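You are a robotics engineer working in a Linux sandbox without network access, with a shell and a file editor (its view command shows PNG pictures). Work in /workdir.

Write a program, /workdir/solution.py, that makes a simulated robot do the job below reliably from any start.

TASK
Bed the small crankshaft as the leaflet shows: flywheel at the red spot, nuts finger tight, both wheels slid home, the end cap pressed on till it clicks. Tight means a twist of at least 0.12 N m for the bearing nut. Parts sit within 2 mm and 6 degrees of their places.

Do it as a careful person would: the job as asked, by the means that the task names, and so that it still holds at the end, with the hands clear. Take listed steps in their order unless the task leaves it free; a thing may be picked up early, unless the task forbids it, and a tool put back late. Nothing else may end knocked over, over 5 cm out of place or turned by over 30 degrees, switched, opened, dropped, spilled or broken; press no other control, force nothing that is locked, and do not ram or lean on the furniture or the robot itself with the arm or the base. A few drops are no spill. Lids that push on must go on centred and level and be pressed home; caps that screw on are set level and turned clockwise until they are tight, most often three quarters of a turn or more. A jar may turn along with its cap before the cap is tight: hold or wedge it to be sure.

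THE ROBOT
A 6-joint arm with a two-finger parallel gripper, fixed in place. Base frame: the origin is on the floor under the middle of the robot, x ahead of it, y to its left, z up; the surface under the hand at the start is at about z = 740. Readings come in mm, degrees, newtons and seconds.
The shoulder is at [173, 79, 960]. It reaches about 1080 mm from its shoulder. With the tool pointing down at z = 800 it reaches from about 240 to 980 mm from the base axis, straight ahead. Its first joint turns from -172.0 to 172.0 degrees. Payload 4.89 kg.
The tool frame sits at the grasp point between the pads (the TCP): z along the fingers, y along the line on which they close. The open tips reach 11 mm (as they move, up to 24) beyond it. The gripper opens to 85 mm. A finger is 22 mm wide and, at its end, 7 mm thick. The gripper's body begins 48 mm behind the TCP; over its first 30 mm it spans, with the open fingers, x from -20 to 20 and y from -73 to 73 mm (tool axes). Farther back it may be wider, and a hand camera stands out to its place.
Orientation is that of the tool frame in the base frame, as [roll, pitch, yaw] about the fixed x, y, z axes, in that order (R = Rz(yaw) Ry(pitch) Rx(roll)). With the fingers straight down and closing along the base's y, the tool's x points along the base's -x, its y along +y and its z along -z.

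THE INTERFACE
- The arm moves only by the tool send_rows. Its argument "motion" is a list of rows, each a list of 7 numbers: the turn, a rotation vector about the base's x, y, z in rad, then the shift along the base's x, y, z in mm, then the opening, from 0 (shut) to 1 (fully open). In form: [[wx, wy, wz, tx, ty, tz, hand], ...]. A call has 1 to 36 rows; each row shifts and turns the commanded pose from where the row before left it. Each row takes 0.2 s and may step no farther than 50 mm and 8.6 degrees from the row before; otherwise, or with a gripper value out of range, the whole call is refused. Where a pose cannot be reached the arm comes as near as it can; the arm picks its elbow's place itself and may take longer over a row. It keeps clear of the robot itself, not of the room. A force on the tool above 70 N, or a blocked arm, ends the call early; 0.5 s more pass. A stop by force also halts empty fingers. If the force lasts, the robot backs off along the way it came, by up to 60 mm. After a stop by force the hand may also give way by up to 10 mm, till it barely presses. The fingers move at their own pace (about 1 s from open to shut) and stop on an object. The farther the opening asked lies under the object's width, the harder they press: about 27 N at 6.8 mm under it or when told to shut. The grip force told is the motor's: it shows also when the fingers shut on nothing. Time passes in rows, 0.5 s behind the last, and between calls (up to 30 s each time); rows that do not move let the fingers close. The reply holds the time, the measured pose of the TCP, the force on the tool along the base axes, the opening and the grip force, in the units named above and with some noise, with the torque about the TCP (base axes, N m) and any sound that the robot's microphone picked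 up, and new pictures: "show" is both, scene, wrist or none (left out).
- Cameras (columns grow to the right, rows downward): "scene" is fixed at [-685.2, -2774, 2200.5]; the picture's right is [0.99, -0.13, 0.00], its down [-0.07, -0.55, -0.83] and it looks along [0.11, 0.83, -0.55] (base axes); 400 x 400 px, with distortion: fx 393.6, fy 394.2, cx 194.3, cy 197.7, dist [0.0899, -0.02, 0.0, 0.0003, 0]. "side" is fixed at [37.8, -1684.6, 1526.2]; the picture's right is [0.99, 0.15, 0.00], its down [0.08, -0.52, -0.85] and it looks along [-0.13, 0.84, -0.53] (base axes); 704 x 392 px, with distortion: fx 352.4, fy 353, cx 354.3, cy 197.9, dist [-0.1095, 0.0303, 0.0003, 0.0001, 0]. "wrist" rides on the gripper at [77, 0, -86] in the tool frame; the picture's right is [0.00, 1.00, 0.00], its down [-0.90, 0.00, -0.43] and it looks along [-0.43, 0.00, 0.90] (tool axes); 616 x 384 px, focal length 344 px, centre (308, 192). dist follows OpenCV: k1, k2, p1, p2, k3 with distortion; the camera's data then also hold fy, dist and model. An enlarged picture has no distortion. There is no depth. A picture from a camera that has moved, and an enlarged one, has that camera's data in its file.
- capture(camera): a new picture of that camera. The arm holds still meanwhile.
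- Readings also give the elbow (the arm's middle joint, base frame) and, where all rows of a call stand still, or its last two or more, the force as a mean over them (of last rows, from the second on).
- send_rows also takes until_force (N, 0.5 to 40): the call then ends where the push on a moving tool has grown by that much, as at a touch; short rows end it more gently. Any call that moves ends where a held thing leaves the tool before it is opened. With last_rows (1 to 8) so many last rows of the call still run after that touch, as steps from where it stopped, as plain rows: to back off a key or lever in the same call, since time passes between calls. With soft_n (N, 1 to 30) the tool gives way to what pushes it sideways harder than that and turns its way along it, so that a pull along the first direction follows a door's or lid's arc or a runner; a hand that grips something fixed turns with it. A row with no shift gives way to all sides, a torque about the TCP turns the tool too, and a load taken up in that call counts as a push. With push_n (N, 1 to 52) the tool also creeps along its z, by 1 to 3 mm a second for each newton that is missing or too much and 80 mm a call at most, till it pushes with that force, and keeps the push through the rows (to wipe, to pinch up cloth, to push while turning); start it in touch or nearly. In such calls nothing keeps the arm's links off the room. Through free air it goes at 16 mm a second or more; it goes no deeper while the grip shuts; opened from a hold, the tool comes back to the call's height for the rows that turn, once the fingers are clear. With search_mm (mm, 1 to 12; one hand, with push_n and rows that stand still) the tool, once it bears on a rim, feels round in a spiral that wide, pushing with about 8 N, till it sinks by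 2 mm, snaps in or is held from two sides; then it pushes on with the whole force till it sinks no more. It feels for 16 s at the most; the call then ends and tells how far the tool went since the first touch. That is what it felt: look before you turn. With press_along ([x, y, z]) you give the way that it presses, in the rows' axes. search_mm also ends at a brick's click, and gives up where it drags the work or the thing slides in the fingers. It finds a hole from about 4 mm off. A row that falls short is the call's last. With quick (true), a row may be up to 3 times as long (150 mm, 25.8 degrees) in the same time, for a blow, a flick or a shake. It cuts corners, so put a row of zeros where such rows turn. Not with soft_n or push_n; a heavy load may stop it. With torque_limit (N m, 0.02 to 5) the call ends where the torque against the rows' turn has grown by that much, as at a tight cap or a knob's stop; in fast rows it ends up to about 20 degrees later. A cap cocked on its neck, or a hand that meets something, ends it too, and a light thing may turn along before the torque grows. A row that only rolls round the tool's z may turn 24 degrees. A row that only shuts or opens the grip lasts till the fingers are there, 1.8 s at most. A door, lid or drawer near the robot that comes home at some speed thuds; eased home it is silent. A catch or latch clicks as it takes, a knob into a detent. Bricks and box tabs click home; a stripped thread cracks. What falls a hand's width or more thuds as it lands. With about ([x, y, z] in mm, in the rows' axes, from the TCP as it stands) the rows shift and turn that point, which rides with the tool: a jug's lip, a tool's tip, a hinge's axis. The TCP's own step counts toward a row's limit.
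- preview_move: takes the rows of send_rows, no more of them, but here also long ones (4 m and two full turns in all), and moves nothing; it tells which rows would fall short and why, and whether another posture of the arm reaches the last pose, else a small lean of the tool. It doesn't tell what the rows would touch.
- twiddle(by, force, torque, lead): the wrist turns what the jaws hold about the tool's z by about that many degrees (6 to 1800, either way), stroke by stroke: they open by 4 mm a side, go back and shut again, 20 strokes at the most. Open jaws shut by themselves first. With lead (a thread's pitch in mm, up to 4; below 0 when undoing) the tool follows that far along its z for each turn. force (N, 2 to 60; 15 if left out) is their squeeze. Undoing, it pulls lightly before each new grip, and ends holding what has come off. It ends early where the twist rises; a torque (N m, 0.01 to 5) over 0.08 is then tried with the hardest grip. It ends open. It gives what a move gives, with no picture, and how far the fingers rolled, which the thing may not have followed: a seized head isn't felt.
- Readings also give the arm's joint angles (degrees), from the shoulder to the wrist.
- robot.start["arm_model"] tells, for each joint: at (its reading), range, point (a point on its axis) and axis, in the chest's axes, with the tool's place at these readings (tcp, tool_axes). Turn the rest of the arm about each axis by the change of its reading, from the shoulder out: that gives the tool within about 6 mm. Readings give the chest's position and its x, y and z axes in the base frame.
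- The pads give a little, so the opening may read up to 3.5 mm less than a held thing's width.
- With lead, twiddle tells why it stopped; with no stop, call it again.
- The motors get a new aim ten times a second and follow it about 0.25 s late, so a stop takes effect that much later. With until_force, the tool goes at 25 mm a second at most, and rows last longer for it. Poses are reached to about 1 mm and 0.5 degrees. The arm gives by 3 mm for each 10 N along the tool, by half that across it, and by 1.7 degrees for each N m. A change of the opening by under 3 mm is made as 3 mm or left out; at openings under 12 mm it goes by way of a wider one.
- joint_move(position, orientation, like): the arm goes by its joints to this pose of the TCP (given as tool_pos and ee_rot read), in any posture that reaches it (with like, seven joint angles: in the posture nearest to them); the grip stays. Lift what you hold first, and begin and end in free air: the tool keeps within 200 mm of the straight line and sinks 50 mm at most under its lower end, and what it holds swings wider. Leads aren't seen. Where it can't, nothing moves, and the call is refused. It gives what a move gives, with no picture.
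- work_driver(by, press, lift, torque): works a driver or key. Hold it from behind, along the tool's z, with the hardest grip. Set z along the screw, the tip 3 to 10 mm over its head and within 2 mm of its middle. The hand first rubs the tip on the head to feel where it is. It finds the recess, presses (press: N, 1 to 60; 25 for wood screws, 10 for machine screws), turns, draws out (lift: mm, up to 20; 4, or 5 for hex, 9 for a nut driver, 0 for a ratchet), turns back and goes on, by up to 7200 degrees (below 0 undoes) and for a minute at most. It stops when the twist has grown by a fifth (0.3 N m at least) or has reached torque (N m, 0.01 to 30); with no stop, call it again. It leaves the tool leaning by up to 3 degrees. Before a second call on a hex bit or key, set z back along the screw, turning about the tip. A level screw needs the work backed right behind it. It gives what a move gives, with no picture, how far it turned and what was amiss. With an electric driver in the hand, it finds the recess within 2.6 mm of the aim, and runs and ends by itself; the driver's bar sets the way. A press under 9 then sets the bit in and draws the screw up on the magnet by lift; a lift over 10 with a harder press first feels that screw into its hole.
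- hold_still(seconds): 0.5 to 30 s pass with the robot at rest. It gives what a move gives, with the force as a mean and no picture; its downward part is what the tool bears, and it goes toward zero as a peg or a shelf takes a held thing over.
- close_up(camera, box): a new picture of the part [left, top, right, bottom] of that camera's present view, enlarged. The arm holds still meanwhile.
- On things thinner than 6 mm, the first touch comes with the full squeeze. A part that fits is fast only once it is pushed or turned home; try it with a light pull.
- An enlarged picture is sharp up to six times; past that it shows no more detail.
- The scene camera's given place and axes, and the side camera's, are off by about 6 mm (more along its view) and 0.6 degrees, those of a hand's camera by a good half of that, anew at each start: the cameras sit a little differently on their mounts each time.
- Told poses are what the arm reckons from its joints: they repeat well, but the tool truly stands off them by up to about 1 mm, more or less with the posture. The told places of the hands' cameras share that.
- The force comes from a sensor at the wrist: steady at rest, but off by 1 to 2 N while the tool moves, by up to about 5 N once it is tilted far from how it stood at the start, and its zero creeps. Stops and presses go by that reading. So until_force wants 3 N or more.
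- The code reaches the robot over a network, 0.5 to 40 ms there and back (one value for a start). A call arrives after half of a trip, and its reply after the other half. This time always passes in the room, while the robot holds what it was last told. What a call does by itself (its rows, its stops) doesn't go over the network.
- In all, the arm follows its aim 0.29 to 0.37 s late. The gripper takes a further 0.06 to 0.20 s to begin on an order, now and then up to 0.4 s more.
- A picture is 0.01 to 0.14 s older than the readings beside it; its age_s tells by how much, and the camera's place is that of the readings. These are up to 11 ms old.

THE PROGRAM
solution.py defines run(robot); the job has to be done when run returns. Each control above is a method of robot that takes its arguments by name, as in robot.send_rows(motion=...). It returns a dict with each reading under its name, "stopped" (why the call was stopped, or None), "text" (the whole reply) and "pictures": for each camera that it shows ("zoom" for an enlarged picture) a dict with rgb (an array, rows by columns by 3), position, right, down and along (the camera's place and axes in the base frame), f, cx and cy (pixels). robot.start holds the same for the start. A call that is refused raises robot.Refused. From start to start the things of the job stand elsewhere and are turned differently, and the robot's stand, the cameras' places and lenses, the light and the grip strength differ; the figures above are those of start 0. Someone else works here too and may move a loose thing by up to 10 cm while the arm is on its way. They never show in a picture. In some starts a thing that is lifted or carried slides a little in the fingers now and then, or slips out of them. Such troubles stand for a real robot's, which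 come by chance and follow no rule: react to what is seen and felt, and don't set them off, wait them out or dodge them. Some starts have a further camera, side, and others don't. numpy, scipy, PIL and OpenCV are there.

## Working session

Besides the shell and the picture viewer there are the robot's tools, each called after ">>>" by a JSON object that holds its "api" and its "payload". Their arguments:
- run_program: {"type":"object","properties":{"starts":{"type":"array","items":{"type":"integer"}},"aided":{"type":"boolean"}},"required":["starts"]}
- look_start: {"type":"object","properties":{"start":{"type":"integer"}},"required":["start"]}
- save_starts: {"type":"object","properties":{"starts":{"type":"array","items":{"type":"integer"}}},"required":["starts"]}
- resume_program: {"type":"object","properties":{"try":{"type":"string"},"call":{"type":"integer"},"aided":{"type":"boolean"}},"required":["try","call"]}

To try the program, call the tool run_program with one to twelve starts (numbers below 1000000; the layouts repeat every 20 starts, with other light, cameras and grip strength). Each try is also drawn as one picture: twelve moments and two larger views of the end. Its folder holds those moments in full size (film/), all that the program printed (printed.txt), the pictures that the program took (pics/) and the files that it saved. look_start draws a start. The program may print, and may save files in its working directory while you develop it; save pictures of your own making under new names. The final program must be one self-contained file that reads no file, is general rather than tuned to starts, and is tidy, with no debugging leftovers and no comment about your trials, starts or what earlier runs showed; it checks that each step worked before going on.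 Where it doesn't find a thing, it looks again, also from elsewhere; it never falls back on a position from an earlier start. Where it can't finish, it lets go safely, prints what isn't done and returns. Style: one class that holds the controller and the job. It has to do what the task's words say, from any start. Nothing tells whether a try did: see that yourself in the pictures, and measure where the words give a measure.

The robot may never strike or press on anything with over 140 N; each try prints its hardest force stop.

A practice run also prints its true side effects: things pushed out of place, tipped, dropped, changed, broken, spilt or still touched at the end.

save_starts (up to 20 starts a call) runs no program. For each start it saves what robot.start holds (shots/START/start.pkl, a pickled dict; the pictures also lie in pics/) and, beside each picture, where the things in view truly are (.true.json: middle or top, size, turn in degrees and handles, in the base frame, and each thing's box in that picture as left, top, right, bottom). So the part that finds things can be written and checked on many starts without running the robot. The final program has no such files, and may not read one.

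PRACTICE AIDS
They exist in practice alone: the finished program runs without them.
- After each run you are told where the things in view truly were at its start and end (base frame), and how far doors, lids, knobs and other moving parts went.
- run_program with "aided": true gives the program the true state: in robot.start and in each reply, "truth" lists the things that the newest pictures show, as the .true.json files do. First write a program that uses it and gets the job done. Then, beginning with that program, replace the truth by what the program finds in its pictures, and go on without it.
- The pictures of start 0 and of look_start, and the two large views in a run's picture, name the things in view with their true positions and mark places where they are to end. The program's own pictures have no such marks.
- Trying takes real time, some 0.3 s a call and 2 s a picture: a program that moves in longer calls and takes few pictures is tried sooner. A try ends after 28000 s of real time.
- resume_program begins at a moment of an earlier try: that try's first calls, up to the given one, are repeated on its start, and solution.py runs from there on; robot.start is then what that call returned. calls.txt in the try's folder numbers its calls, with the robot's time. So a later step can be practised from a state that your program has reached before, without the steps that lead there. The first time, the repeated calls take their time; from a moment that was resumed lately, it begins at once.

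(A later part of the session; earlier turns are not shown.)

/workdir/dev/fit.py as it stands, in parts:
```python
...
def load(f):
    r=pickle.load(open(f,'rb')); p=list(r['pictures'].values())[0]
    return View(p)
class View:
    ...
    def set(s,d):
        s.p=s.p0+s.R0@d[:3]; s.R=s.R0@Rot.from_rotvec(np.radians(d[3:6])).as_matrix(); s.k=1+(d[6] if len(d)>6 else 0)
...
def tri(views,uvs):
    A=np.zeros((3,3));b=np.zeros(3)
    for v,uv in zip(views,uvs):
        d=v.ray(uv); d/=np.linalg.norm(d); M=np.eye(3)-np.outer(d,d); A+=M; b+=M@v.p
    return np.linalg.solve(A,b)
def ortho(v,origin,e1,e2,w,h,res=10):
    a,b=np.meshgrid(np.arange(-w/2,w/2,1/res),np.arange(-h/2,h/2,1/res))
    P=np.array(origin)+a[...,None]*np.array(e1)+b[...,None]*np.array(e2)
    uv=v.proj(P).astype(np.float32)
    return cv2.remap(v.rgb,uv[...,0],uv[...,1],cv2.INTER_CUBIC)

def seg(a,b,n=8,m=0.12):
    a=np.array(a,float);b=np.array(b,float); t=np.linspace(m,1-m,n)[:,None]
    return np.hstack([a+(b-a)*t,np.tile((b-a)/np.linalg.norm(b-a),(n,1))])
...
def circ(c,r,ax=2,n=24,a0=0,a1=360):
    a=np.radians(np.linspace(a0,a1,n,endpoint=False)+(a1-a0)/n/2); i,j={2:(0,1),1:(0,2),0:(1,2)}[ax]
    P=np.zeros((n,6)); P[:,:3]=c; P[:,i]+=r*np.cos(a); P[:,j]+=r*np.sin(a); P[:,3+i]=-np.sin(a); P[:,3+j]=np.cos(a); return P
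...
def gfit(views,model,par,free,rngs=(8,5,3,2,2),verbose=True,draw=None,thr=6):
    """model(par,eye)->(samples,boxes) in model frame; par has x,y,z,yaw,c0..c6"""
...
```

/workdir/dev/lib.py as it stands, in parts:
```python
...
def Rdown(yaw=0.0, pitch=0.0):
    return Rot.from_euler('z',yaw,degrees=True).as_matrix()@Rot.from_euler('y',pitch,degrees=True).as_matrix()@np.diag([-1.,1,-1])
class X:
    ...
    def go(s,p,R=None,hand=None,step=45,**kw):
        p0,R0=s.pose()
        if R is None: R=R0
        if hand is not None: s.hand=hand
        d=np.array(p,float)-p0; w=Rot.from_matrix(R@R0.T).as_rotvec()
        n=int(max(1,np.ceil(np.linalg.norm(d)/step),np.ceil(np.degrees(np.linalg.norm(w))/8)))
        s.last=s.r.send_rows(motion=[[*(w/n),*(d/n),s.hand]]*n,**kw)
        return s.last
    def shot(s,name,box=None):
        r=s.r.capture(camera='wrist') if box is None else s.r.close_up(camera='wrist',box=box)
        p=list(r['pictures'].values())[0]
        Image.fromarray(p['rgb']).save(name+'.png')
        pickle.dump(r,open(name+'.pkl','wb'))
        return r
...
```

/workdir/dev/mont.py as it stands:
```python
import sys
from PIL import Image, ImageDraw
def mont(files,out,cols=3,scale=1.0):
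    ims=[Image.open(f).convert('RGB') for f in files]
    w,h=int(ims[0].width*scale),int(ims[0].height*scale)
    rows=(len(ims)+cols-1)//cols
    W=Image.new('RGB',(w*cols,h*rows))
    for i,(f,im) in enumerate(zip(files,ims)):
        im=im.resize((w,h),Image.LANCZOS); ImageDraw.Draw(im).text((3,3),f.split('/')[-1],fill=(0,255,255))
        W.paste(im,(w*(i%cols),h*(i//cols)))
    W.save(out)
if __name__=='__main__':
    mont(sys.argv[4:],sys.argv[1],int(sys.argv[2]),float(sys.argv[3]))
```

View /workdir/dev/a.png

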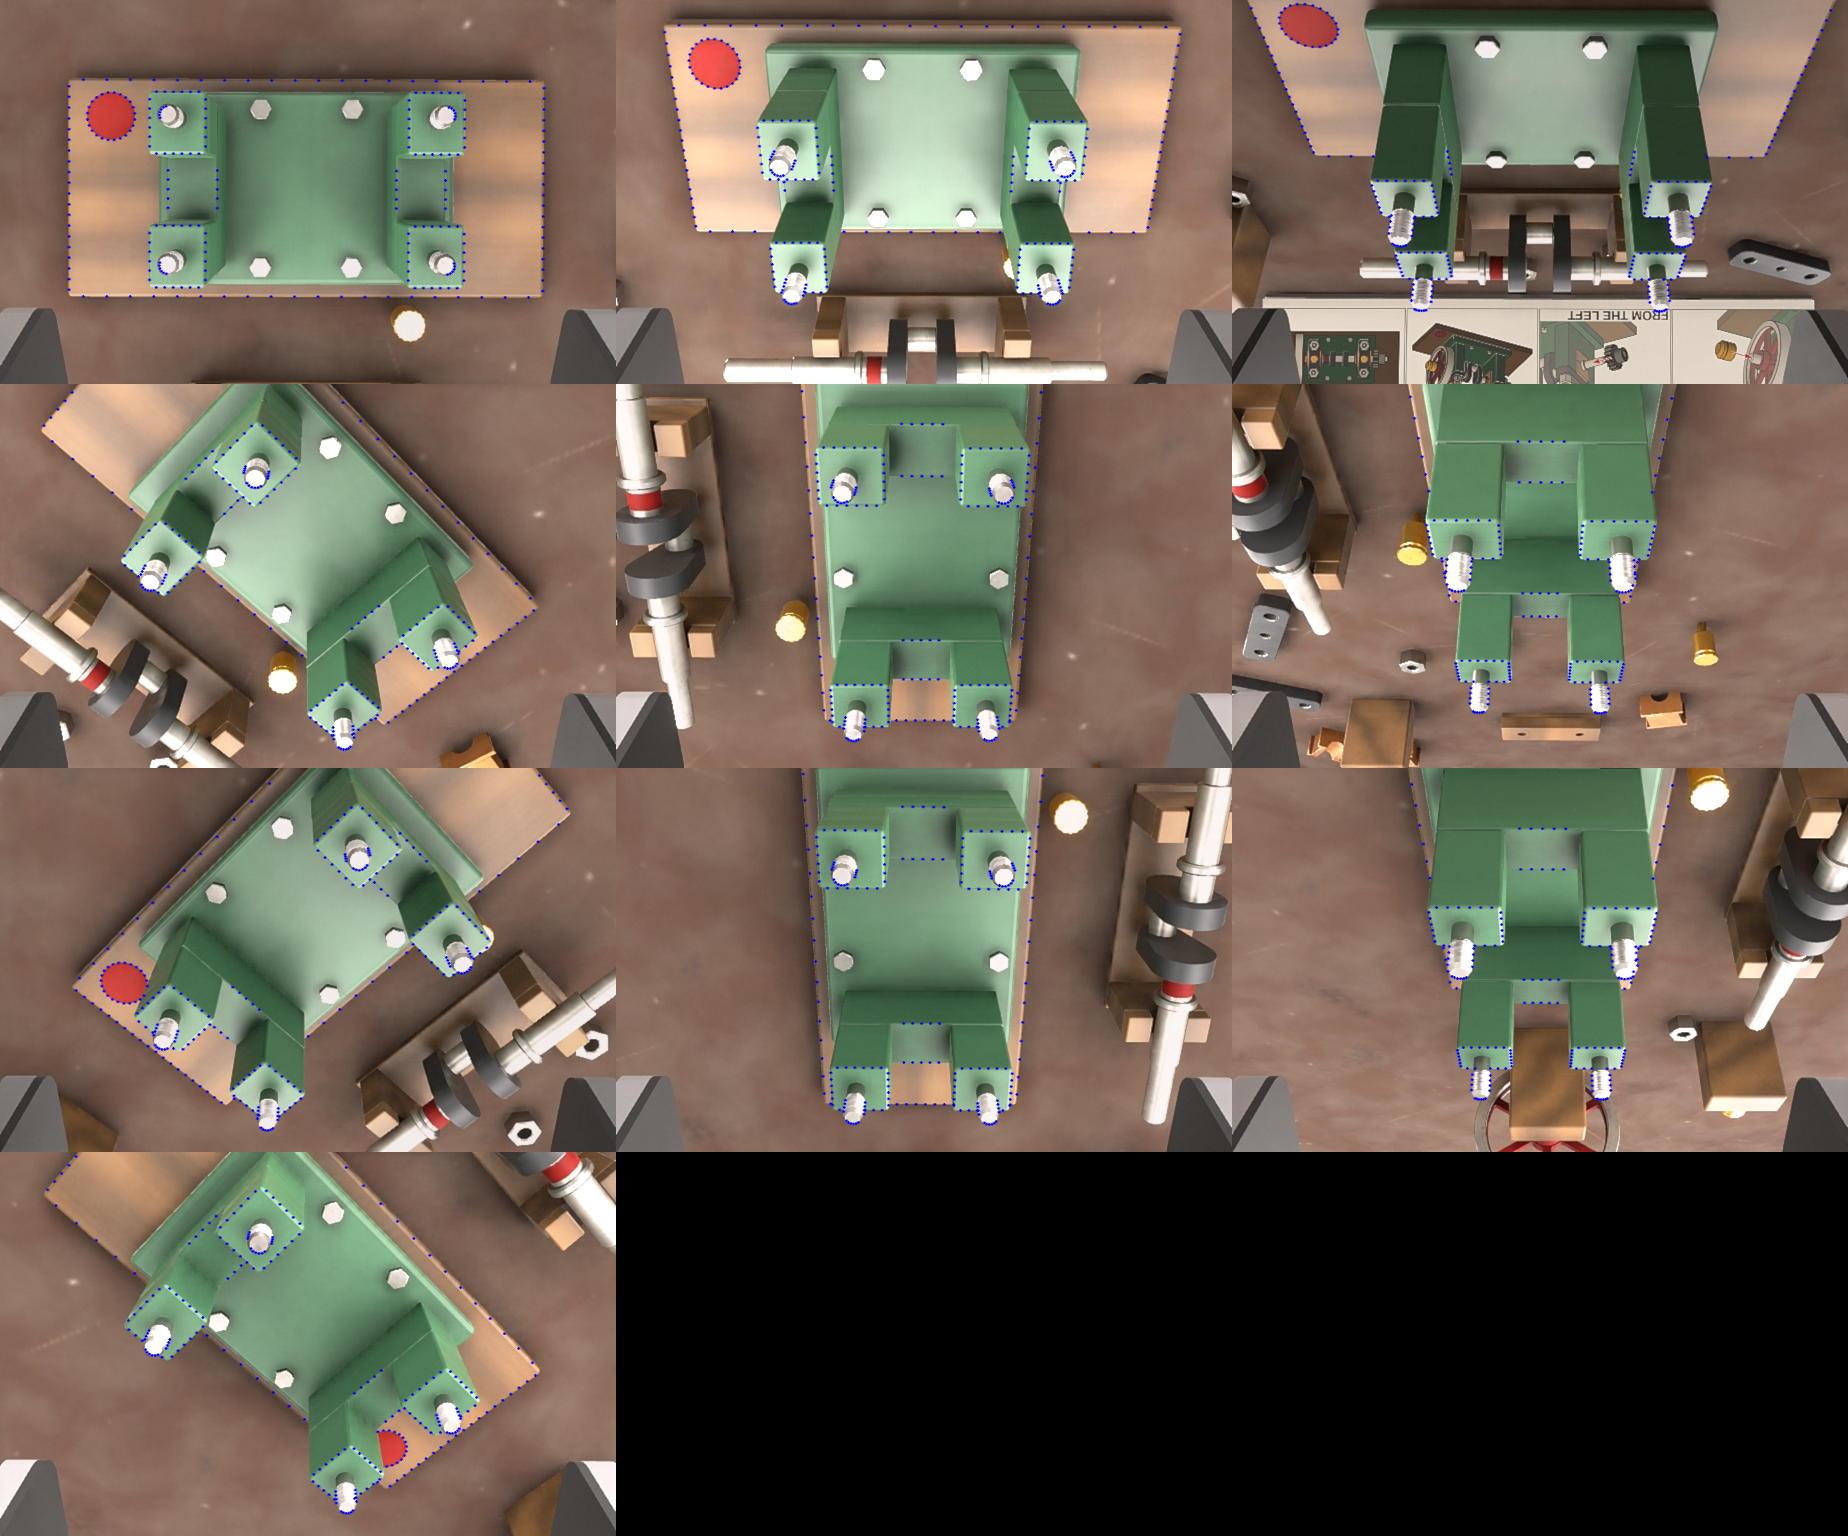

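```bash
cd /workdir; cat > dev/t3.py <<'E'
exec(open('dev/t2.py').read().split("p=gfit")[0])
p=gfit(V,model,p,['x','y','yaw','pz','bz']+cam,rngs=(8,6,4))
p=gfit(V,model,p,[k for k in p if k not in('z','py')],rngs=(5,4,3,2,2))
pickle.dump(p,open('dev/p1.pkl','wb'))
C={k:p[k] for k in cam}
L=lambda n,idx:[load(f'runs/005_start1/{n}{i}.pkl') for i in idx]
# keep
def keep(p,eye):
    h=p['h']
    S=[circ((s*p['hx'],0,h),p['hr']) for s in(-1,1)]+[circ((0,0,h),p['mr'])]
    S+=[seg((-30,s*p['w'],h),(30,s*p['w'],h),16) for s in(-1,1)]+[seg((s*p['l'],-4,h),(s*p['l'],4,h),5) for s in(-1,1)]
    return np.vstack(S),[]
q=dict(x=844,y=26,z=740,yaw=65,h=10,hx=27,hr=5,mr=4,w=11,l=39,**C)
q=gfit(L('keep',range(3)),keep,q,['x','y','yaw','h'],rngs=(10,6,4))
q=gfit(L('keep',range(3)),keep,q,['x','y','yaw','h','hx','hr','mr','w','l'],rngs=(4,3,3))
def hb(p,eye):
    h=p['h'];a,b,c,d=p['a'],p['b'],p['c'],p['d']
    pts=[(-a,-b),(-a,b),(-c,b),(-c,d),(c,d),(c,b),(a,b),(a,-b),(c,-b),(c,-d),(-c,-d),(-c,-b)]
    return np.vstack([seg((*pts[i],h),(*pts[(i+1)%12],h),12 if i%3==0 else 2,.25 if i%3 else .1) for i in range(12)]),[]
q=dict(x=698,y=44,z=740,yaw=-99,h=18,a=14,b=16.5,c=11.5,d=13,**C)
q=gfit(L('hbd',range(3)),hb,q,['x','y','yaw','h'],rngs=(10,6,4))
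q=gfit(L('hbd',range(3)),hb,q,['x','y','yaw','h','a','b','c','d'],rngs=(4,3,3),draw='dev/a.png')
from PIL import Image,ImageDraw
def grid(v,o,e1,e2,w,h,res,name):
    v.set(np.array([p[k] for k in cam]))
    im=Image.fromarray(ortho(v,o,e1,e2,w,h,res)); d=ImageDraw.Draw(im)
    for a in range(-int(w/2)//5*5,int(w/2)+1,5):
        X=(a+w/2)*res; d.line([(X,0),(X,10)],fill='cyan'); d.line([(X,h*res/2-4),(X,h*res/2+4)],fill='blue')
        if a%10==0:d.text((X-8,12),str(a),fill='cyan')
    for a in range(-int(h/2)//5*5,int(h/2)+1,5):
        X=(a+h/2)*res; d.line([(0,X),(10,X)],fill='cyan'); d.line([(w*res/2-4,X),(w*res/2+4,X)],fill='blue');d.text((12,X-5),str(a),fill='cyan')
    return im
ims=[grid(L('crank',[0])[0],(780,-140,785),(0,1,0),(1,0,0),220,60,8,''),
grid(L('fly',[0])[0],(665,-364,801),(1,0,0),(0,1,0),220,60,8,'')]
W=Image.new('RGB',(1760,480*3))
for i,im in enumerate(ims): W.paste(im,(0,480*i))
s=np.sin(np.radians(45.5));c=np.cos(np.radians(45.5))
W.paste(grid(L('cap',[1])[0],(795,-352,784),(0,1,0),(c,0,s),50,48,10,''),(0,960))
W.paste(grid(L('pin',[1])[0],(790,185,784),(0,1,0),(c,0,s),50,48,10,''),(520,960))
W.paste(grid(L('oil',[1])[0],(552,23,754),(0,1,0),(0,0,1),50,48,10,''),(1040,960))
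W.save('dev/b.png')
V=L('crank',range(4))
for v in V: v.set(np.array([p[k] for k in cam]))
print(tri([V[0],V[1],V[2]],[(63,191),(685-616,204),(1428-1232,8)]))
print(tri([V[0],V[1],V[3]],[(550,194),(1162-616,206),(418,394-384)]))
print(tri([V[0],V[1]],[(314,182),(931-616,163)]))
print(tri([V[0],V[1]],[(178,142),(792-616,172)]),tri([V[0],V[1]],[(450,143),(1072-616,172)]))
V=L('fly',range(4))
for v in V: v.set(np.array([p[k] for k in cam]))
print(tri(V[:2],[(1032-616,497-384),(1649-1232,545-384)]),tri(V[:2],[(962-616,646-384),(1573-1232,642-384)]))
V=L('cap',range(4))
for v in V: v.set(np.array([p[k] for k in cam]))
print(tri(V[1:3],[(368,1280-1152),(1082-616,1392-1152)]),tri(V[1:3],[(495,1478-1152),(862-616,1530-1152)]))
V=L('pin',range(4))
for v in V: v.set(np.array([p[k] for k in cam]))
print(tri(V[1:3],[(80,135),(988-616,33)]),tri(V[1:3],[(236,330),(750-616,204)]))
E
python3 dev/t3.py
```

```text
n 1836 mad 0.77 {'x': 660.07, 'y': -139.41, 'yaw': -0.01, 'pz': 91.67, 'bz': 7.24, 'c0': -0.84, 'c1': 1.08, 'c2': -0.74, 'c3': 0.02, 'c4': 0.31, 'c5': -0.21}
n 1685 mad 0.34 {'x': 659.86, 'y': -139.43, 'yaw': 0.03, 'pt': 10.76, 'si': 13.91, 'so': 37.69, 'pz': 91.38, 'sx': 27.03, 'sz': 110.34, 'sr': 4.05, 'sr2': 2.98, 'fz': 55.41, 'bw': 54.46, 'bl': 119.36, 'bz': 10.75, 'rx': -36.21, 'ry': -98.17, 'rr': 11.96, 'c0': -1.1, 'c1': -0.56, 'c2': 2.26, 'c3': -0.32, 'c4': 0.35, 'c5': -0.3}
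n 215 mad 1.12 {'x': 843.56, 'y': 27.1, 'yaw': 64.91, 'h': 8.65}
n 233 mad 0.41 {'x': 843.01, 'y': 27.26, 'yaw': 64.87, 'h': 8.88, 'hx': 26.97, 'hr': 4.45, 'mr': 3.36, 'w': 10.46, 'l': 38.82}
n 161 mad 0.72 {'x': 697.4, 'y': 44.44, 'yaw': -99.06, 'h': 16.61}
n 143 mad 0.33 {'x': 697.37, 'y': 44.49, 'yaw': -99.26, 'h': 16.72, 'a': 13.99, 'b': 16.36, 'c': 11.59, 'd': 12.86}
[ 780.72394966 -243.21547471  783.28439811]
[780.38598484 -41.34176133 783.80716874]
[ 776.05514695 -138.99566315  761.61132216]
[ 759.91329222 -195.44186926  784.02068925] [759.61561621 -82.83565708 783.93971811]
[ 639.58583784 -328.03092788  813.68925153] [ 689.19346586 -350.31796384  811.88122548]
[ 769.77313578 -341.59701692  795.66623565] [ 819.1084705  -317.40601363  794.63668439]
[765.87974643 148.97859093 795.45559264] [815.248509   172.43484493 794.22903356]
```

View /workdir/dev/b.png

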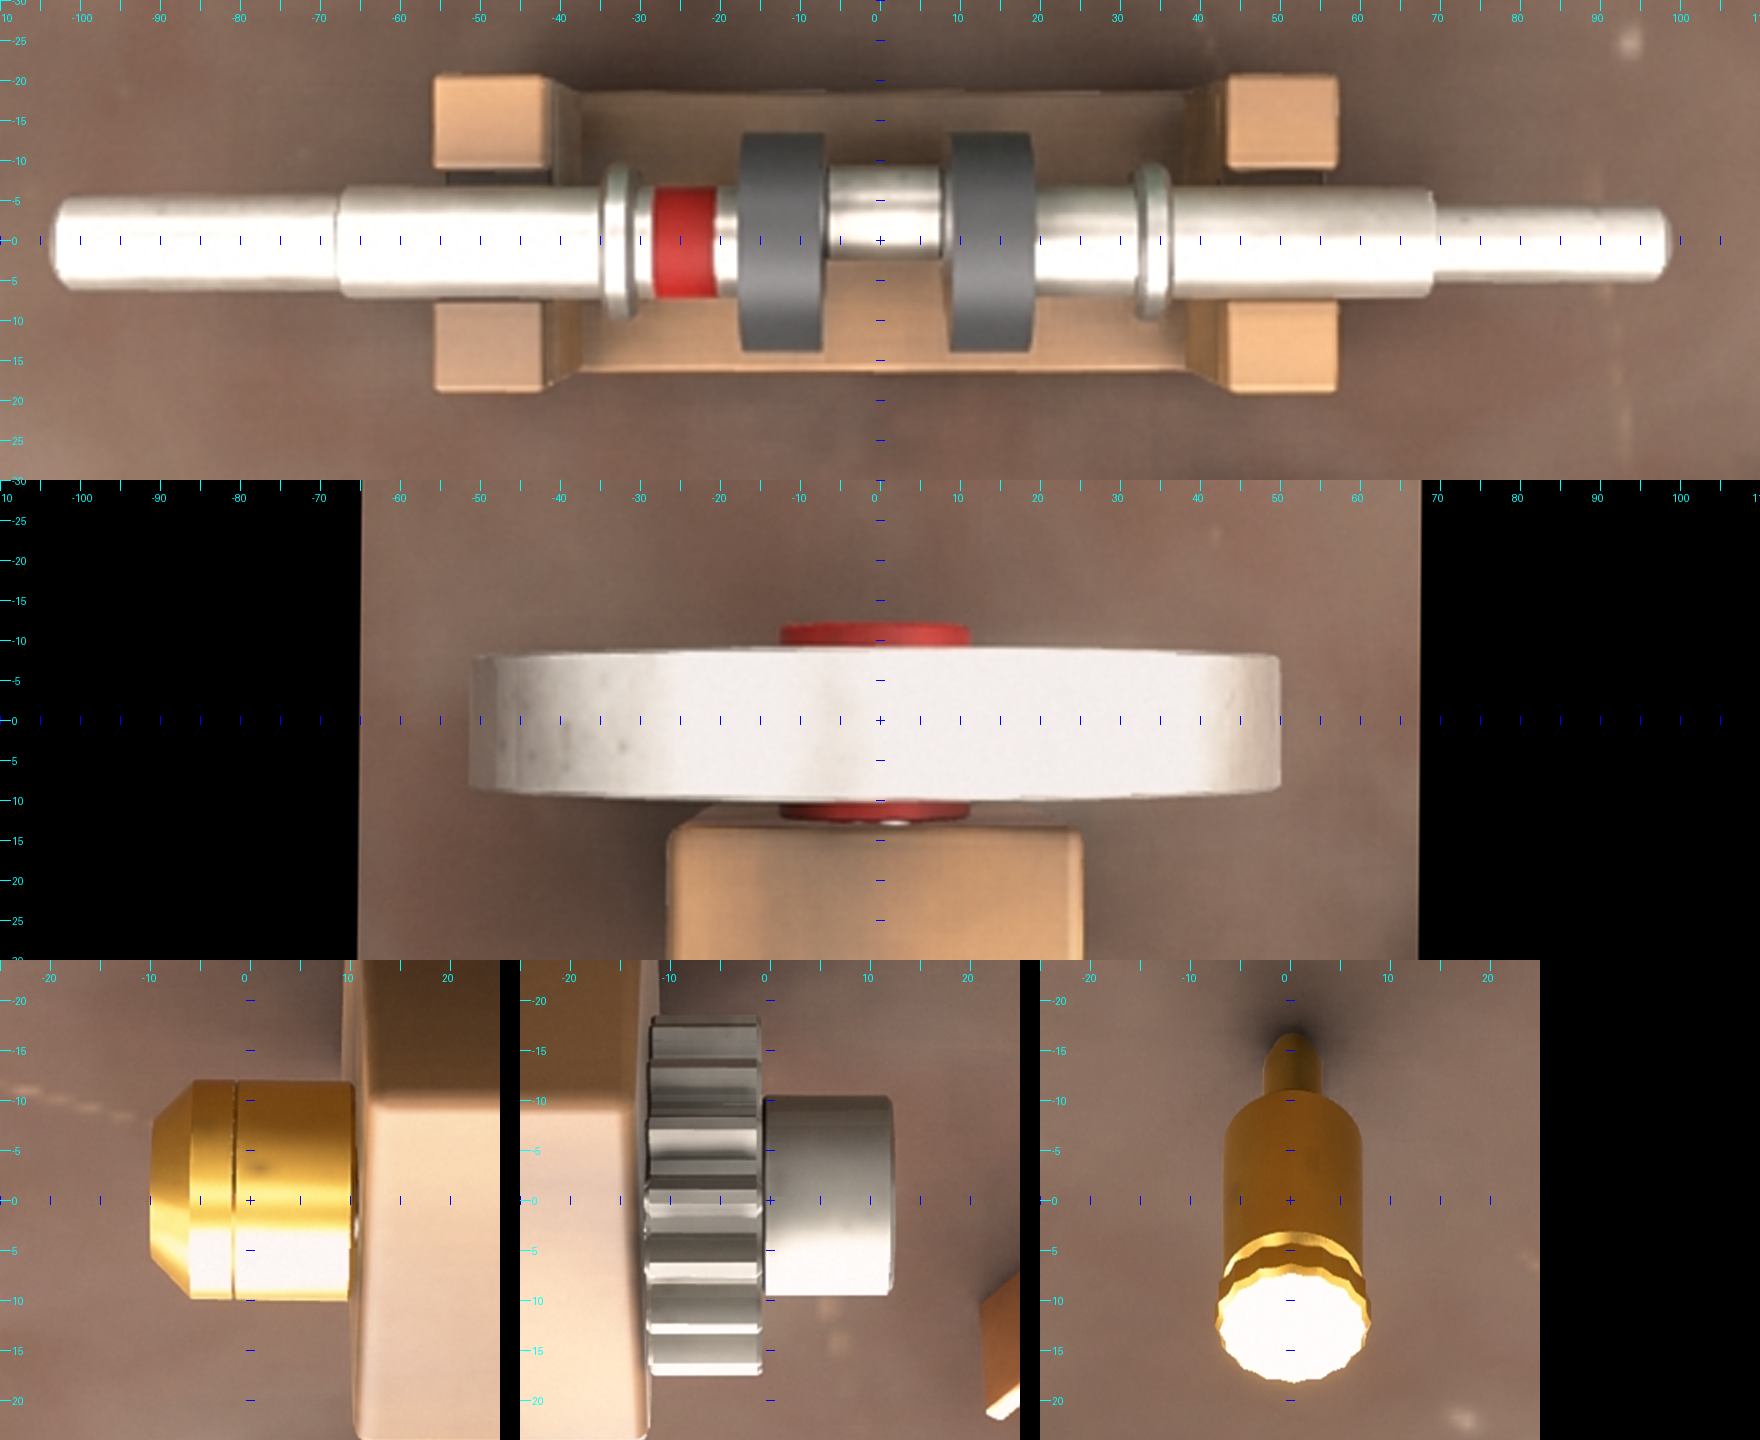

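```bash
cd /workdir; cat dev/lib.py > solution.py; cat >> solution.py <<'E'
def run(robot):
    x=X(robot)
    def P(tag,r): print(tag,r['clock'],r['tool_pos'],r['ee_rot'],r['ft_force'],r['wrist_torque'],r['width'],r['gripper_force'],r['stopped']); x.last=r
    def rows(m,**k): return robot.send_rows(motion=m,**k)
    P('go',x.go([500,-150,900],Rdown()))
    for i in range(2): P('hold',robot.hold_still(seconds=.5))
    for i in range(2): P('zero',rows([[0,0,0,0,0,0,1]]))
    for i in range(4): P('x.3',rows([[0,0,0,.3,0,0,1]]))
    for i in range(3): P('x-.3',rows([[0,0,0,-.3,0,0,1]]))
    for i in range(2): P('y2',rows([[0,0,0,0,2,0,1]]))
    for i in range(2): P('rot.3',rows([[0,0,.00524,0,0,0,1]]))
    for w in (85,60,40,30,20,10,0):
        h=w/85
        P(f'open{w}',rows([[0,0,0,0,0,0,h]])); x.hand=h
        P('go',x.go([500,-150,772],Rdown()))
        x.shot(f'fing{w}')
        r=rows([[0,0,0,0,0,-1,h]]*25,until_force=4); P('touch',r)
        if w==0: print(r['text'])
        P('hold',robot.hold_still(seconds=.5))
        P('up',rows([[0,0,0,0,0,10,h]]))
    x.go([500,-150,772],Rdown())
    r=rows([[0,0,0,0,0,-5,h]]*5,until_force=4); P('touch',r)
    P('zero',rows([[0,0,0,0,0,0,h]]*2))
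    for i in range(3): P('d1',rows([[0,0,0,0,0,-1,h]]+[[0,0,0,0,0,0,h]]*2))
    for i in range(5): P('u1',rows([[0,0,0,0,0,1,h]]+[[0,0,0,0,0,0,h]]*2))
    x.go([500,-150,900],Rdown())
    print(robot.preview_move(motion=[[0,0,0,500,0,0,0]]))
E
```

```text
(no output)
```

>>> {"api": "run_program", "payload": {"starts": [1]}}

```text
start 1: the program ran to its end; ended at 83 s after 71 calls; force stops 0; side effects: none; picture: runs/006_start1/film.png
truly, at the start (base frame, mm): small crankshaft middle [780.0, -143.0, 774.0], turned 180.0 degrees; half bearing middle [698.0, 44.0, 749.0], turned -99.0 degrees; bearing keep middle [844.0, 26.0, 745.0], turned 65.0 degrees; wick oiler middle [726.0, -90.0, 754.0], turned -21.0 degrees; half bearing middle [791.0, 252.0, 749.0], turned -85.0 degrees; half bearing middle [559.0, 148.0, 749.0], turned -72.0 degrees; bearing keep middle [873.0, 129.0, 745.0], turned -28.0 degrees; wick oiler middle [552.0, 23.0, 754.0], turned 114.0 degrees; flywheel middle [665.0, -364.0, 801.0], turned 90.0 degrees; road pinion middle [790.0, 185.0, 784.0], turned -90.0 degrees; bearing nut middle [752.0, 71.0, 745.0], turned 150.0 degrees; bearing nut middle [830.0, -88.0, 745.0], turned 86.0 degrees; bearing nut middle [853.0, -151.0, 745.0], turned 52.0 degrees; bearing nut middle [758.0, -319.0, 745.0], turned -62.0 degrees; end cap middle [795.0, -352.0, 784.0], turned 90.0 degrees
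truly, at the end (base frame, mm): small crankshaft middle [780.0, -143.0, 774.0], turned 180.0 degrees; half bearing middle [698.0, 44.0, 749.0], turned -99.0 degrees; bearing keep middle [844.0, 26.0, 745.0], turned 65.0 degrees; half bearing middle [559.0, 148.0, 749.0], turned -72.0 degrees; bearing keep middle [873.0, 129.0, 745.0], turned -28.0 degrees; wick oiler middle [552.0, 23.0, 754.0], turned 114.0 degrees; flywheel middle [665.0, -364.0, 801.0], turned 90.0 degrees; bearing nut middle [752.0, 71.0, 745.0], turned 150.0 degrees; end cap middle [795.0, -352.0, 784.0], turned 90.0 degrees
ne, as far along as the tool got
clock: 66.2
tool_pos: [500.0, -149.9, 763.8]
ee_rot: [-180.0, 0.3, -180.0]
ft_force: [0.1, 0.0, 0.6]
wrist_torque: [-0.04, 0.0, 0.0]
width: 0.0
gripper_force: 23.3
joint angles: [-35.7, 22.4, 0.0, 129.9, 152.6, 89.8, -35.7]
elbow: [196.1, -89.0, 1353.0]
joints allow a turn about the tool's z of: [210.0, -140.0]
chest position: [0.1, -0.1, 960.1]
chest axes: [[1.0, 0.0, 0.0], [0.0, 1.0, 0.0], [0.0, 0.0, 1.0]]
stopped in row 11: the force on the tool changed by as much as was asked; the commanded pose now lies on the row's line, as far along as the tool got
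hold 67.2 [500.0, -149.9, 763.8] [-180.0, 0.3, -180.0] [0.0, 0.2, 0.6] [-0.04, -0.01, -0.01] 0.0 22.6 None
up 68.1 [499.1, -149.6, 774.0] [180.0, 0.4, 180.0] [0.1, 0.2, -0.1] [-0.03, 0.0, -0.02] 0.0 22.4 None
touch 70.4 [500.5, -150.0, 763.6] [179.8, -0.1, 180.0] [0.2, 0.3, 1.3] [-0.03, 0.04, 0.0] 0.0 22.0 stopped in row 4: the force on the tool changed by as much as was asked; the commanded pose now lies on the row's line, as far along as the tool got
zero 71.5 [500.5, -150.0, 763.6] [179.9, -0.1, 180.0] [0.5, 0.1, 0.6] [-0.03, 0.06, -0.01] 0.0 22.7 None
d1 72.8 [500.5, -150.0, 763.6] [179.9, -0.1, 180.0] [-0.2, 0.4, 3.4] [-0.04, 0.04, -0.01] 0.0 22.5 None
d1 74.0 [500.5, -150.0, 763.6] [179.9, -0.1, 180.0] [-0.9, 0.9, 6.0] [-0.03, 0.03, -0.01] 0.0 22.8 None
d1 75.3 [500.5, -150.0, 763.6] [179.9, -0.1, 180.0] [-1.5, 1.3, 8.7] [-0.02, 0.04, 0.0] 0.0 22.5 None
u1 76.6 [500.5, -150.0, 763.6] [179.9, -0.1, 180.0] [-0.9, 0.9, 5.8] [-0.03, 0.03, 0.0] 0.0 22.3 None
u1 77.9 [500.5, -150.0, 763.6] [179.9, -0.1, 180.0] [-0.5, 0.4, 3.2] [-0.03, 0.0, 0.01] 0.0 22.0 None
u1 79.2 [500.5, -150.0, 763.6] [179.9, -0.1, 180.0] [0.1, 0.2, 0.5] [-0.06, 0.02, 0.0] 0.0 22.6 None
u1 80.5 [500.5, -150.1, 764.9] [179.9, -0.1, 180.0] [0.2, 0.0, 0.2] [-0.01, 0.03, 0.0] 0.0 22.2 None
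u1 81.8 [500.5, -150.1, 765.7] [179.8, -0.1, 180.0] [0.4, 0.2, 0.1] [-0.04, 0.04, 0.0] 0.0 23.3 None
{'stopped': None, 'text': 'would fall short: row 1 (row 1: joint 3 at its end (1 is at the shoulder); short by 46.0 mm and 0.0 degrees; no clear posture reaches the last pose from here; it does with the tool turned by [0.0, -30.0, 0.0] degrees about the base axes)', 'would fall short': 'row 1 (row 1: joint 3 at its end (1 is at the shoulder); short by 46.0 mm and 0.0 degrees; no clear posture reaches the last pose from here; it does with the tool turned by [0.0, -30.0, 0.0] degrees about the base axes)', 'pictures': {}}
```

```bash
cd /workdir; d=$(ls -d runs/* | tail -1); cat $d/printed.txt; python3 dev/mont.py dev/a.png 3 1 $d/fing{85,60,40,30,20,0}.png
```

```text
go 1.9 [500.0, -149.3, 899.4] [179.8, 0.0, -180.0] [0.2, 0.1, 0.4] [-0.03, 0.05, -0.01] 85.2 0.0 None
hold 2.9 [500.1, -149.8, 900.1] [180.0, 0.0, -180.0] [0.2, 0.5, 0.4] [-0.08, 0.02, -0.01] 85.2 0.0 None
hold 3.9 [500.1, -149.8, 900.1] [180.0, 0.0, -180.0] [0.2, 0.3, 0.2] [-0.06, 0.03, -0.01] 85.2 0.0 None
zero 4.8 [500.1, -149.8, 900.1] [180.0, 0.0, -180.0] [0.3, 0.6, 0.5] [-0.1, 0.04, -0.01] 85.2 0.0 None
zero 5.7 [500.1, -149.8, 900.1] [180.0, 0.0, -180.0] [0.2, 0.5, 0.5] [-0.08, 0.02, -0.01] 85.2 0.1 None
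x.3 6.6 [500.1, -149.8, 900.1] [180.0, 0.0, -180.0] [0.4, 0.5, 0.3] [-0.08, 0.07, 0.0] 85.2 0.1 None
x.3 7.5 [501.1, -149.8, 899.9] [180.0, 0.0, -180.0] [0.2, 0.3, 0.1] [-0.04, 0.02, -0.01] 85.2 0.0 None
x.3 8.4 [501.1, -149.8, 899.9] [180.0, 0.0, -180.0] [0.3, 0.3, 0.2] [-0.05, 0.03, 0.0] 85.2 0.0 None
x.3 9.3 [501.1, -149.8, 899.9] [180.0, 0.0, -180.0] [0.3, 0.4, 0.3] [-0.06, 0.04, -0.01] 85.2 0.1 None
x-.3 10.2 [501.1, -149.8, 899.9] [180.0, 0.0, -180.0] [0.4, 0.2, 0.1] [-0.03, 0.05, 0.0] 85.2 0.0 None
x-.3 11.1 [501.1, -149.8, 899.9] [180.0, 0.0, -180.0] [0.2, 0.5, 0.3] [-0.07, 0.02, -0.01] 85.2 0.0 None
x-.3 12.0 [501.1, -149.8, 899.9] [180.0, 0.0, -180.0] [0.3, 0.4, 0.3] [-0.06, 0.04, -0.01] 85.2 0.1 None
y2 12.9 [500.7, -147.6, 900.0] [180.0, 0.0, -180.0] [0.5, 0.3, 0.6] [-0.05, 0.06, 0.0] 85.2 0.0 None
y2 13.8 [501.1, -145.6, 899.9] [180.0, 0.0, -180.0] [-0.2, -0.1, 0.3] [0.01, -0.04, 0.01] 85.2 0.0 None
rot.3 14.7 [501.1, -145.5, 899.9] [180.0, 0.0, -180.0] [-0.2, -0.1, 0.3] [0.01, -0.04, 0.01] 85.2 0.0 None
rot.3 15.6 [501.1, -145.5, 899.9] [-180.0, 0.0, -179.5] [0.1, -0.1, 0.4] [0.0, 0.0, 0.01] 85.2 0.1 None
open85 16.5 [501.1, -145.5, 899.9] [-180.0, 0.0, -179.5] [-0.2, -0.1, 0.3] [-0.01, -0.04, 0.01] 85.2 0.0 None
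go 17.8 [499.3, -150.0, 772.2] [179.9, 0.1, 180.0] [0.0, 0.0, 0.7] [-0.02, -0.02, -0.01] 85.2 0.0 None
touch 23.3 [499.8, -150.2, 750.7] [-180.0, 0.1, 180.0] [0.2, -0.2, 1.5] [-0.02, 0.01, -0.01] 85.2 0.2 stopped in row 25: the force on the tool changed by as much as was asked; the commanded pose now lies on the row's line, as far along as the tool got
hold 24.4 [499.8, -150.3, 750.7] [179.9, 0.2, 180.0] [0.1, -0.1, 1.0] [0.0, 0.02, -0.01] 85.2 0.0 None
up 25.2 [499.5, -150.0, 760.6] [179.9, 0.2, 180.0] [0.0, -0.2, 0.1] [0.02, -0.02, -0.02] 85.2 0.0 None
open60 26.5 [499.5, -150.0, 760.6] [179.9, 0.2, 180.0] [0.2, -0.1, -0.2] [0.02, 0.01, -0.01] 60.4 0.0 None
go 27.4 [500.0, -150.2, 771.9] [179.9, -0.2, -180.0] [-0.3, 0.3, 0.2] [-0.06, -0.04, 0.0] 60.4 0.0 None
touch 31.4 [499.9, -150.1, 758.6] [179.9, -0.2, -180.0] [-0.2, 0.4, 1.2] [-0.04, -0.02, -0.01] 60.4 0.0 stopped in row 17: the force on the tool changed by as much as was asked; the commanded pose now lies on the row's line, as far along as the tool got
hold 32.4 [499.9, -150.2, 758.7] [179.9, -0.2, -180.0] [-0.1, 0.5, 1.1] [-0.05, -0.01, -0.01] 60.4 0.1 None
up 33.3 [500.0, -150.1, 768.5] [179.8, -0.2, -180.0] [0.3, 0.0, -0.1] [-0.02, 0.03, 0.0] 60.4 0.1 None
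open40 34.6 [500.0, -150.0, 768.5] [-179.7, -0.4, -180.0] [0.1, 0.0, -0.2] [-0.02, 0.02, -0.02] 40.4 0.0 None
go 35.5 [500.1, -149.9, 772.2] [179.9, 0.3, -180.0] [0.0, -0.2, -0.1] [0.03, -0.02, -0.02] 40.4 0.0 None
touch 38.7 [500.3, -150.1, 762.5] [-180.0, 0.2, -180.0] [0.2, -0.1, 0.6] [-0.02, -0.01, 0.02] 40.4 0.2 stopped in row 13: the force on the tool changed by as much as was asked; the commanded pose now lies on the row's line, as far along as the tool got
hold 39.7 [500.3, -150.2, 762.5] [-180.0, 0.2, -180.0] [0.1, 0.0, 0.4] [-0.01, 0.01, 0.01] 40.4 0.1 None
up 40.6 [500.1, -150.0, 772.2] [179.9, 0.2, -180.0] [0.0, 0.0, 0.0] [-0.03, -0.01, -0.01] 40.4 0.0 None
open30 41.7 [500.1, -150.0, 772.2] [179.9, 0.2, -180.0] [0.2, 0.2, 0.0] [-0.04, 0.02, -0.02] 30.4 0.1 None
go 42.6 [500.1, -150.0, 772.2] [179.9, 0.2, -180.0] [0.0, 0.0, -0.1] [-0.01, -0.02, -0.01] 30.4 0.0 None
touch 45.7 [499.9, -149.9, 763.3] [-180.0, 0.2, -180.0] [0.5, 0.2, 0.9] [-0.05, 0.06, 0.01] 30.4 0.0 stopped in row 12: the force on the tool changed by as much as was asked; the commanded pose now lies on the row's line, as far along as the tool got
hold 46.7 [499.9, -150.0, 763.3] [179.9, 0.2, -180.0] [0.3, 0.3, 0.7] [-0.05, 0.04, 0.0] 30.4 0.0 None
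up 47.6 [499.8, -149.7, 772.8] [179.9, 0.3, -180.0] [0.4, 0.0, -0.4] [-0.02, 0.02, -0.01] 30.4 0.1 None
open20 48.7 [499.8, -149.7, 772.9] [179.9, 0.3, -180.0] [0.5, -0.1, -0.3] [0.01, 0.03, -0.01] 20.4 0.1 None
go 49.6 [499.6, -150.6, 772.7] [179.8, -0.2, 180.0] [0.4, 0.2, 0.1] [-0.05, 0.03, 0.0] 20.4 0.1 None
touch 52.6 [499.7, -150.9, 764.0] [179.8, -0.2, 180.0] [-0.1, -0.1, 0.8] [0.01, -0.04, 0.0] 20.4 0.1 stopped in row 12: the force on the tool changed by as much as was asked; the commanded pose now lies on the row's line, as far along as the tool got
hold 53.6 [499.7, -150.9, 764.0] [179.8, -0.2, 180.0] [-0.1, 0.0, 0.6] [0.0, -0.02, 0.0] 20.4 0.0 None
up 54.5 [499.5, -150.8, 773.4] [179.8, -0.2, 180.0] [0.0, 0.2, 0.2] [-0.04, -0.02, -0.01] 20.4 0.1 None
open10 55.6 [499.6, -150.8, 773.4] [179.8, -0.2, 180.0] [0.1, 0.2, 0.1] [-0.04, 0.01, -0.01] 10.3 0.1 None
go 56.5 [500.7, -150.0, 772.4] [179.8, -0.2, 180.0] [-0.1, -0.1, 0.3] [-0.01, -0.02, 0.01] 10.3 0.0 None
touch 59.3 [501.2, -150.1, 764.2] [179.9, -0.2, 180.0] [0.3, 0.1, 0.9] [-0.04, 0.05, 0.0] 10.3 0.1 stopped in row 11: the force on the tool changed by as much as was asked; the commanded pose now lies on the row's line, as far along as the tool got
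hold 60.3 [501.2, -150.1, 764.2] [179.8, -0.2, 180.0] [0.3, 0.2, 0.9] [-0.05, 0.04, -0.01] 10.3 0.1 None
up 61.2 [500.8, -150.0, 774.2] [-179.8, -0.3, 180.0] [0.1, -0.1, 0.2] [0.0, 0.02, -0.01] 10.3 0.1 None
open0 62.5 [500.8, -150.1, 774.3] [-179.7, -0.3, 180.0] [0.3, 0.1, -0.1] [-0.03, 0.05, -0.01] 0.0 22.4 None
go 63.4 [499.9, -150.0, 771.9] [179.9, 0.3, -180.0] [0.0, 0.1, 0.3] [-0.02, -0.01, -0.01] 0.0 22.5 None
touch 66.2 [500.0, -149.9, 763.8] [-180.0, 0.3, -180.0] [0.1, 0.0, 0.6] [-0.04, 0.0, 0.0] 0.0 23.3 stopped in row 11: the force on the tool changed by as much as was asked; the commanded pose now lies on the row's line, as far along as the tool got
clock: 66.2
tool_pos: [500.0, -149.9, 763.8]
ee_rot: [-180.0, 0.3, -180.0]
ft_force: [0.1, 0.0, 0.6]
wrist_torque: [-0.04, 0.0, 0.0]
width: 0.0
gripper_force: 23.3
joint angles: [-35.7, 22.4, 0.0, 129.9, 152.6, 89.8, -35.7]
elbow: [196.1, -89.0, 1353.0]
joints allow a turn about the tool's z of: [210.0, -140.0]
chest position: [0.1, -0.1, 960.1]
chest axes: [[1.0, 0.0, 0.0], [0.0, 1.0, 0.0], [0.0, 0.0, 1.0]]
stopped in row 11: the force on the tool changed by as much as was asked; the commanded pose now lies on the row's line, as far along as the tool got
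hold 67.2 [500.0, -149.9, 763.8] [-180.0, 0.3, -180.0] [0.0, 0.2, 0.6] [-0.04, -0.01, -0.01] 0.0 22.6 None
up 68.1 [499.1, -149.6, 774.0] [180.0, 0.4, 180.0] [0.1, 0.2, -0.1] [-0.03, 0.0, -0.02] 0.0 22.4 None
touch 70.4 [500.5, -150.0, 763.6] [179.8, -0.1, 180.0] [0.2, 0.3, 1.3] [-0.03, 0.04, 0.0] 0.0 22.0 stopped in row 4: the force on the tool changed by as much as was asked; the commanded pose now lies on the row's line, as far along as the tool got
zero 71.5 [500.5, -150.0, 763.6] [179.9, -0.1, 180.0] [0.5, 0.1, 0.6] [-0.03, 0.06, -0.01] 0.0 22.7 None
d1 72.8 [500.5, -150.0, 763.6] [179.9, -0.1, 180.0] [-0.2, 0.4, 3.4] [-0.04, 0.04, -0.01] 0.0 22.5 None
d1 74.0 [500.5, -150.0, 763.6] [179.9, -0.1, 180.0] [-0.9, 0.9, 6.0] [-0.03, 0.03, -0.01] 0.0 22.8 None
d1 75.3 [500.5, -150.0, 763.6] [179.9, -0.1, 180.0] [-1.5, 1.3, 8.7] [-0.02, 0.04, 0.0] 0.0 22.5 None
u1 76.6 [500.5, -150.0, 763.6] [179.9, -0.1, 180.0] [-0.9, 0.9, 5.8] [-0.03, 0.03, 0.0] 0.0 22.3 None
u1 77.9 [500.5, -150.0, 763.6] [179.9, -0.1, 180.0] [-0.5, 0.4, 3.2] [-0.03, 0.0, 0.01] 0.0 22.0 None
u1 79.2 [500.5, -150.0, 763.6] [179.9, -0.1, 180.0] [0.1, 0.2, 0.5] [-0.06, 0.02, 0.0] 0.0 22.6 None
u1 80.5 [500.5, -150.1, 764.9] [179.9, -0.1, 180.0] [0.2, 0.0, 0.2] [-0.01, 0.03, 0.0] 0.0 22.2 None
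u1 81.8 [500.5, -150.1, 765.7] [179.8, -0.1, 180.0] [0.4, 0.2, 0.1] [-0.04, 0.04, 0.0] 0.0 23.3 None
{'stopped': None, 'text': 'would fall short: row 1 (row 1: joint 3 at its end (1 is at the shoulder); short by 46.0 mm and 0.0 degrees; no clear posture reaches the last pose from here; it does with the tool turned by [0.0, -30.0, 0.0] degrees about the base axes)', 'would fall short': 'row 1 (row 1: joint 3 at its end (1 is at the shoulder); short by 46.0 mm and 0.0 degrees; no clear posture reaches the last pose from here; it does with the tool turned by [0.0, -30.0, 0.0] degrees about the base axes)', 'pictures': {}}
```

View /workdir/dev/a.png

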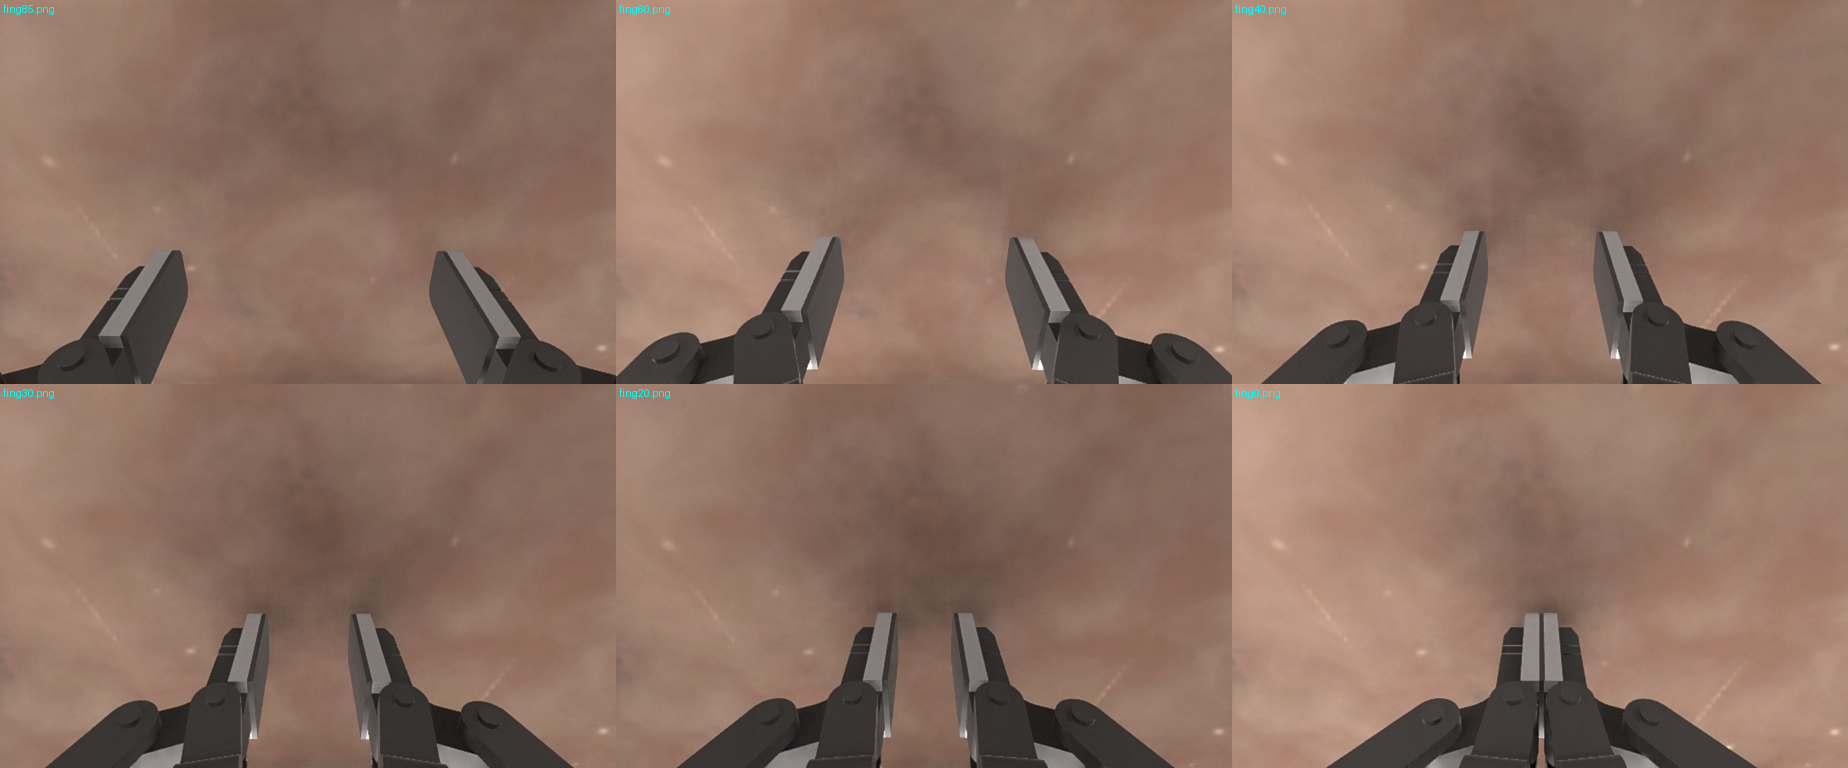

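```bash
cd /workdir; cat dev/lib.py > solution.py; cat >> solution.py <<'E'
import cv2
def run(robot):
    x=X(robot)
    c=robot.start['pictures']['side']
    print({k:v for k,v in c.items() if k!='rgb'})
    P=np.array([450,-750,1250.])
    x.go([560,-400,1150],Rdown(-10))
    for i,(yaw,h) in enumerate([(-15,.3),(-105,.3),(-105,0.12),(-105,1)]):
        r=x.go(P,Rdown(yaw),h); robot.hold_still(seconds=1); print(r['tool_pos'],r['ee_rot'])
        q=np.array([c['right'],c['down'],c['along']])@(P+[0,0,90]-c['position'])
        u,v=c['f']*q[:2]/q[2]+[c['cx'],c['cy']]
        r=robot.close_up(camera='side',box=[u-80,max(v-55,0),u+80,v+55])
        Image.fromarray(r['pictures']['zoom']['rgb']).save(f's{i}.png'); pickle.dump(r,open(f's{i}.pkl','wb'))
E
```

```text
(no output)
```

>>> {"api": "run_program", "payload": {"starts": [1], "aided": true}}

```text
start 1: the program ran to its end; ended at 16 s after 13 calls; force stops 0; side effects: none; picture: runs/007_start1/film.png
truly, at the start (base frame, mm): small crankshaft middle [780.0, -143.0, 774.0], turned 180.0 degrees; half bearing middle [698.0, 44.0, 749.0], turned -99.0 degrees; bearing keep middle [844.0, 26.0, 745.0], turned 65.0 degrees; wick oiler middle [726.0, -90.0, 754.0], turned -21.0 degrees; half bearing middle [791.0, 252.0, 749.0], turned -85.0 degrees; half bearing middle [559.0, 148.0, 749.0], turned -72.0 degrees; bearing keep middle [873.0, 129.0, 745.0], turned -28.0 degrees; wick oiler middle [552.0, 23.0, 754.0], turned 114.0 degrees; flywheel middle [665.0, -364.0, 801.0], turned 90.0 degrees; road pinion middle [790.0, 185.0, 784.0], turned -90.0 degrees; bearing nut middle [752.0, 71.0, 745.0], turned 150.0 degrees; bearing nut middle [830.0, -88.0, 745.0], turned 86.0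 degrees; bearing nut middle [853.0, -151.0, 745.0], turned 52.0 degrees; bearing nut middle [758.0, -319.0, 745.0], turned -62.0 degrees; end cap middle [795.0, -352.0, 784.0], turned 90.0 degrees
truly, at the end (base frame, mm): small crankshaft middle [780.0, -143.0, 774.0], turned 180.0 degrees; bearing keep middle [844.0, 26.0, 745.0], turned 65.0 degrees; half bearing middle [559.0, 148.0, 749.0], turned -72.0 degrees; bearing keep middle [873.0, 129.0, 745.0], turned -28.0 degrees; flywheel middle [665.0, -364.0, 801.0], turned 90.0 degrees; bearing nut middle [758.0, -319.0, 745.0], turned -62.0 degrees; end cap middle [795.0, -352.0, 784.0], turned 90.0 degrees
{'position': array([  -18.9, -1696.9,  1595. ]), 'right': array([0.997 , 0.0771, 0.    ]), 'down': array([ 0.0435, -0.5625, -0.8256]), 'along': array([-0.0637,  0.8232, -0.5642]), 'f': 360.7, 'cx': 354.3, 'cy': 197.9, 'fy': 361.3, 'dist': array([-1.095e-01,  3.030e-02,  3.000e-04,  1.000e-04,  0.000e+00]), 'model': 'radial', 'age_s': 0.043}
[485.9, -632.1, 1215.7] [-179.4, 0.1, 166.6]
[483.8, -634.7, 1216.2] [-179.4, 0.5, 162.5]
[481.0, -638.6, 1215.9] [-179.2, 0.6, 158.7]
[478.6, -642.7, 1216.2] [-179.0, 1.0, 154.8]
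```

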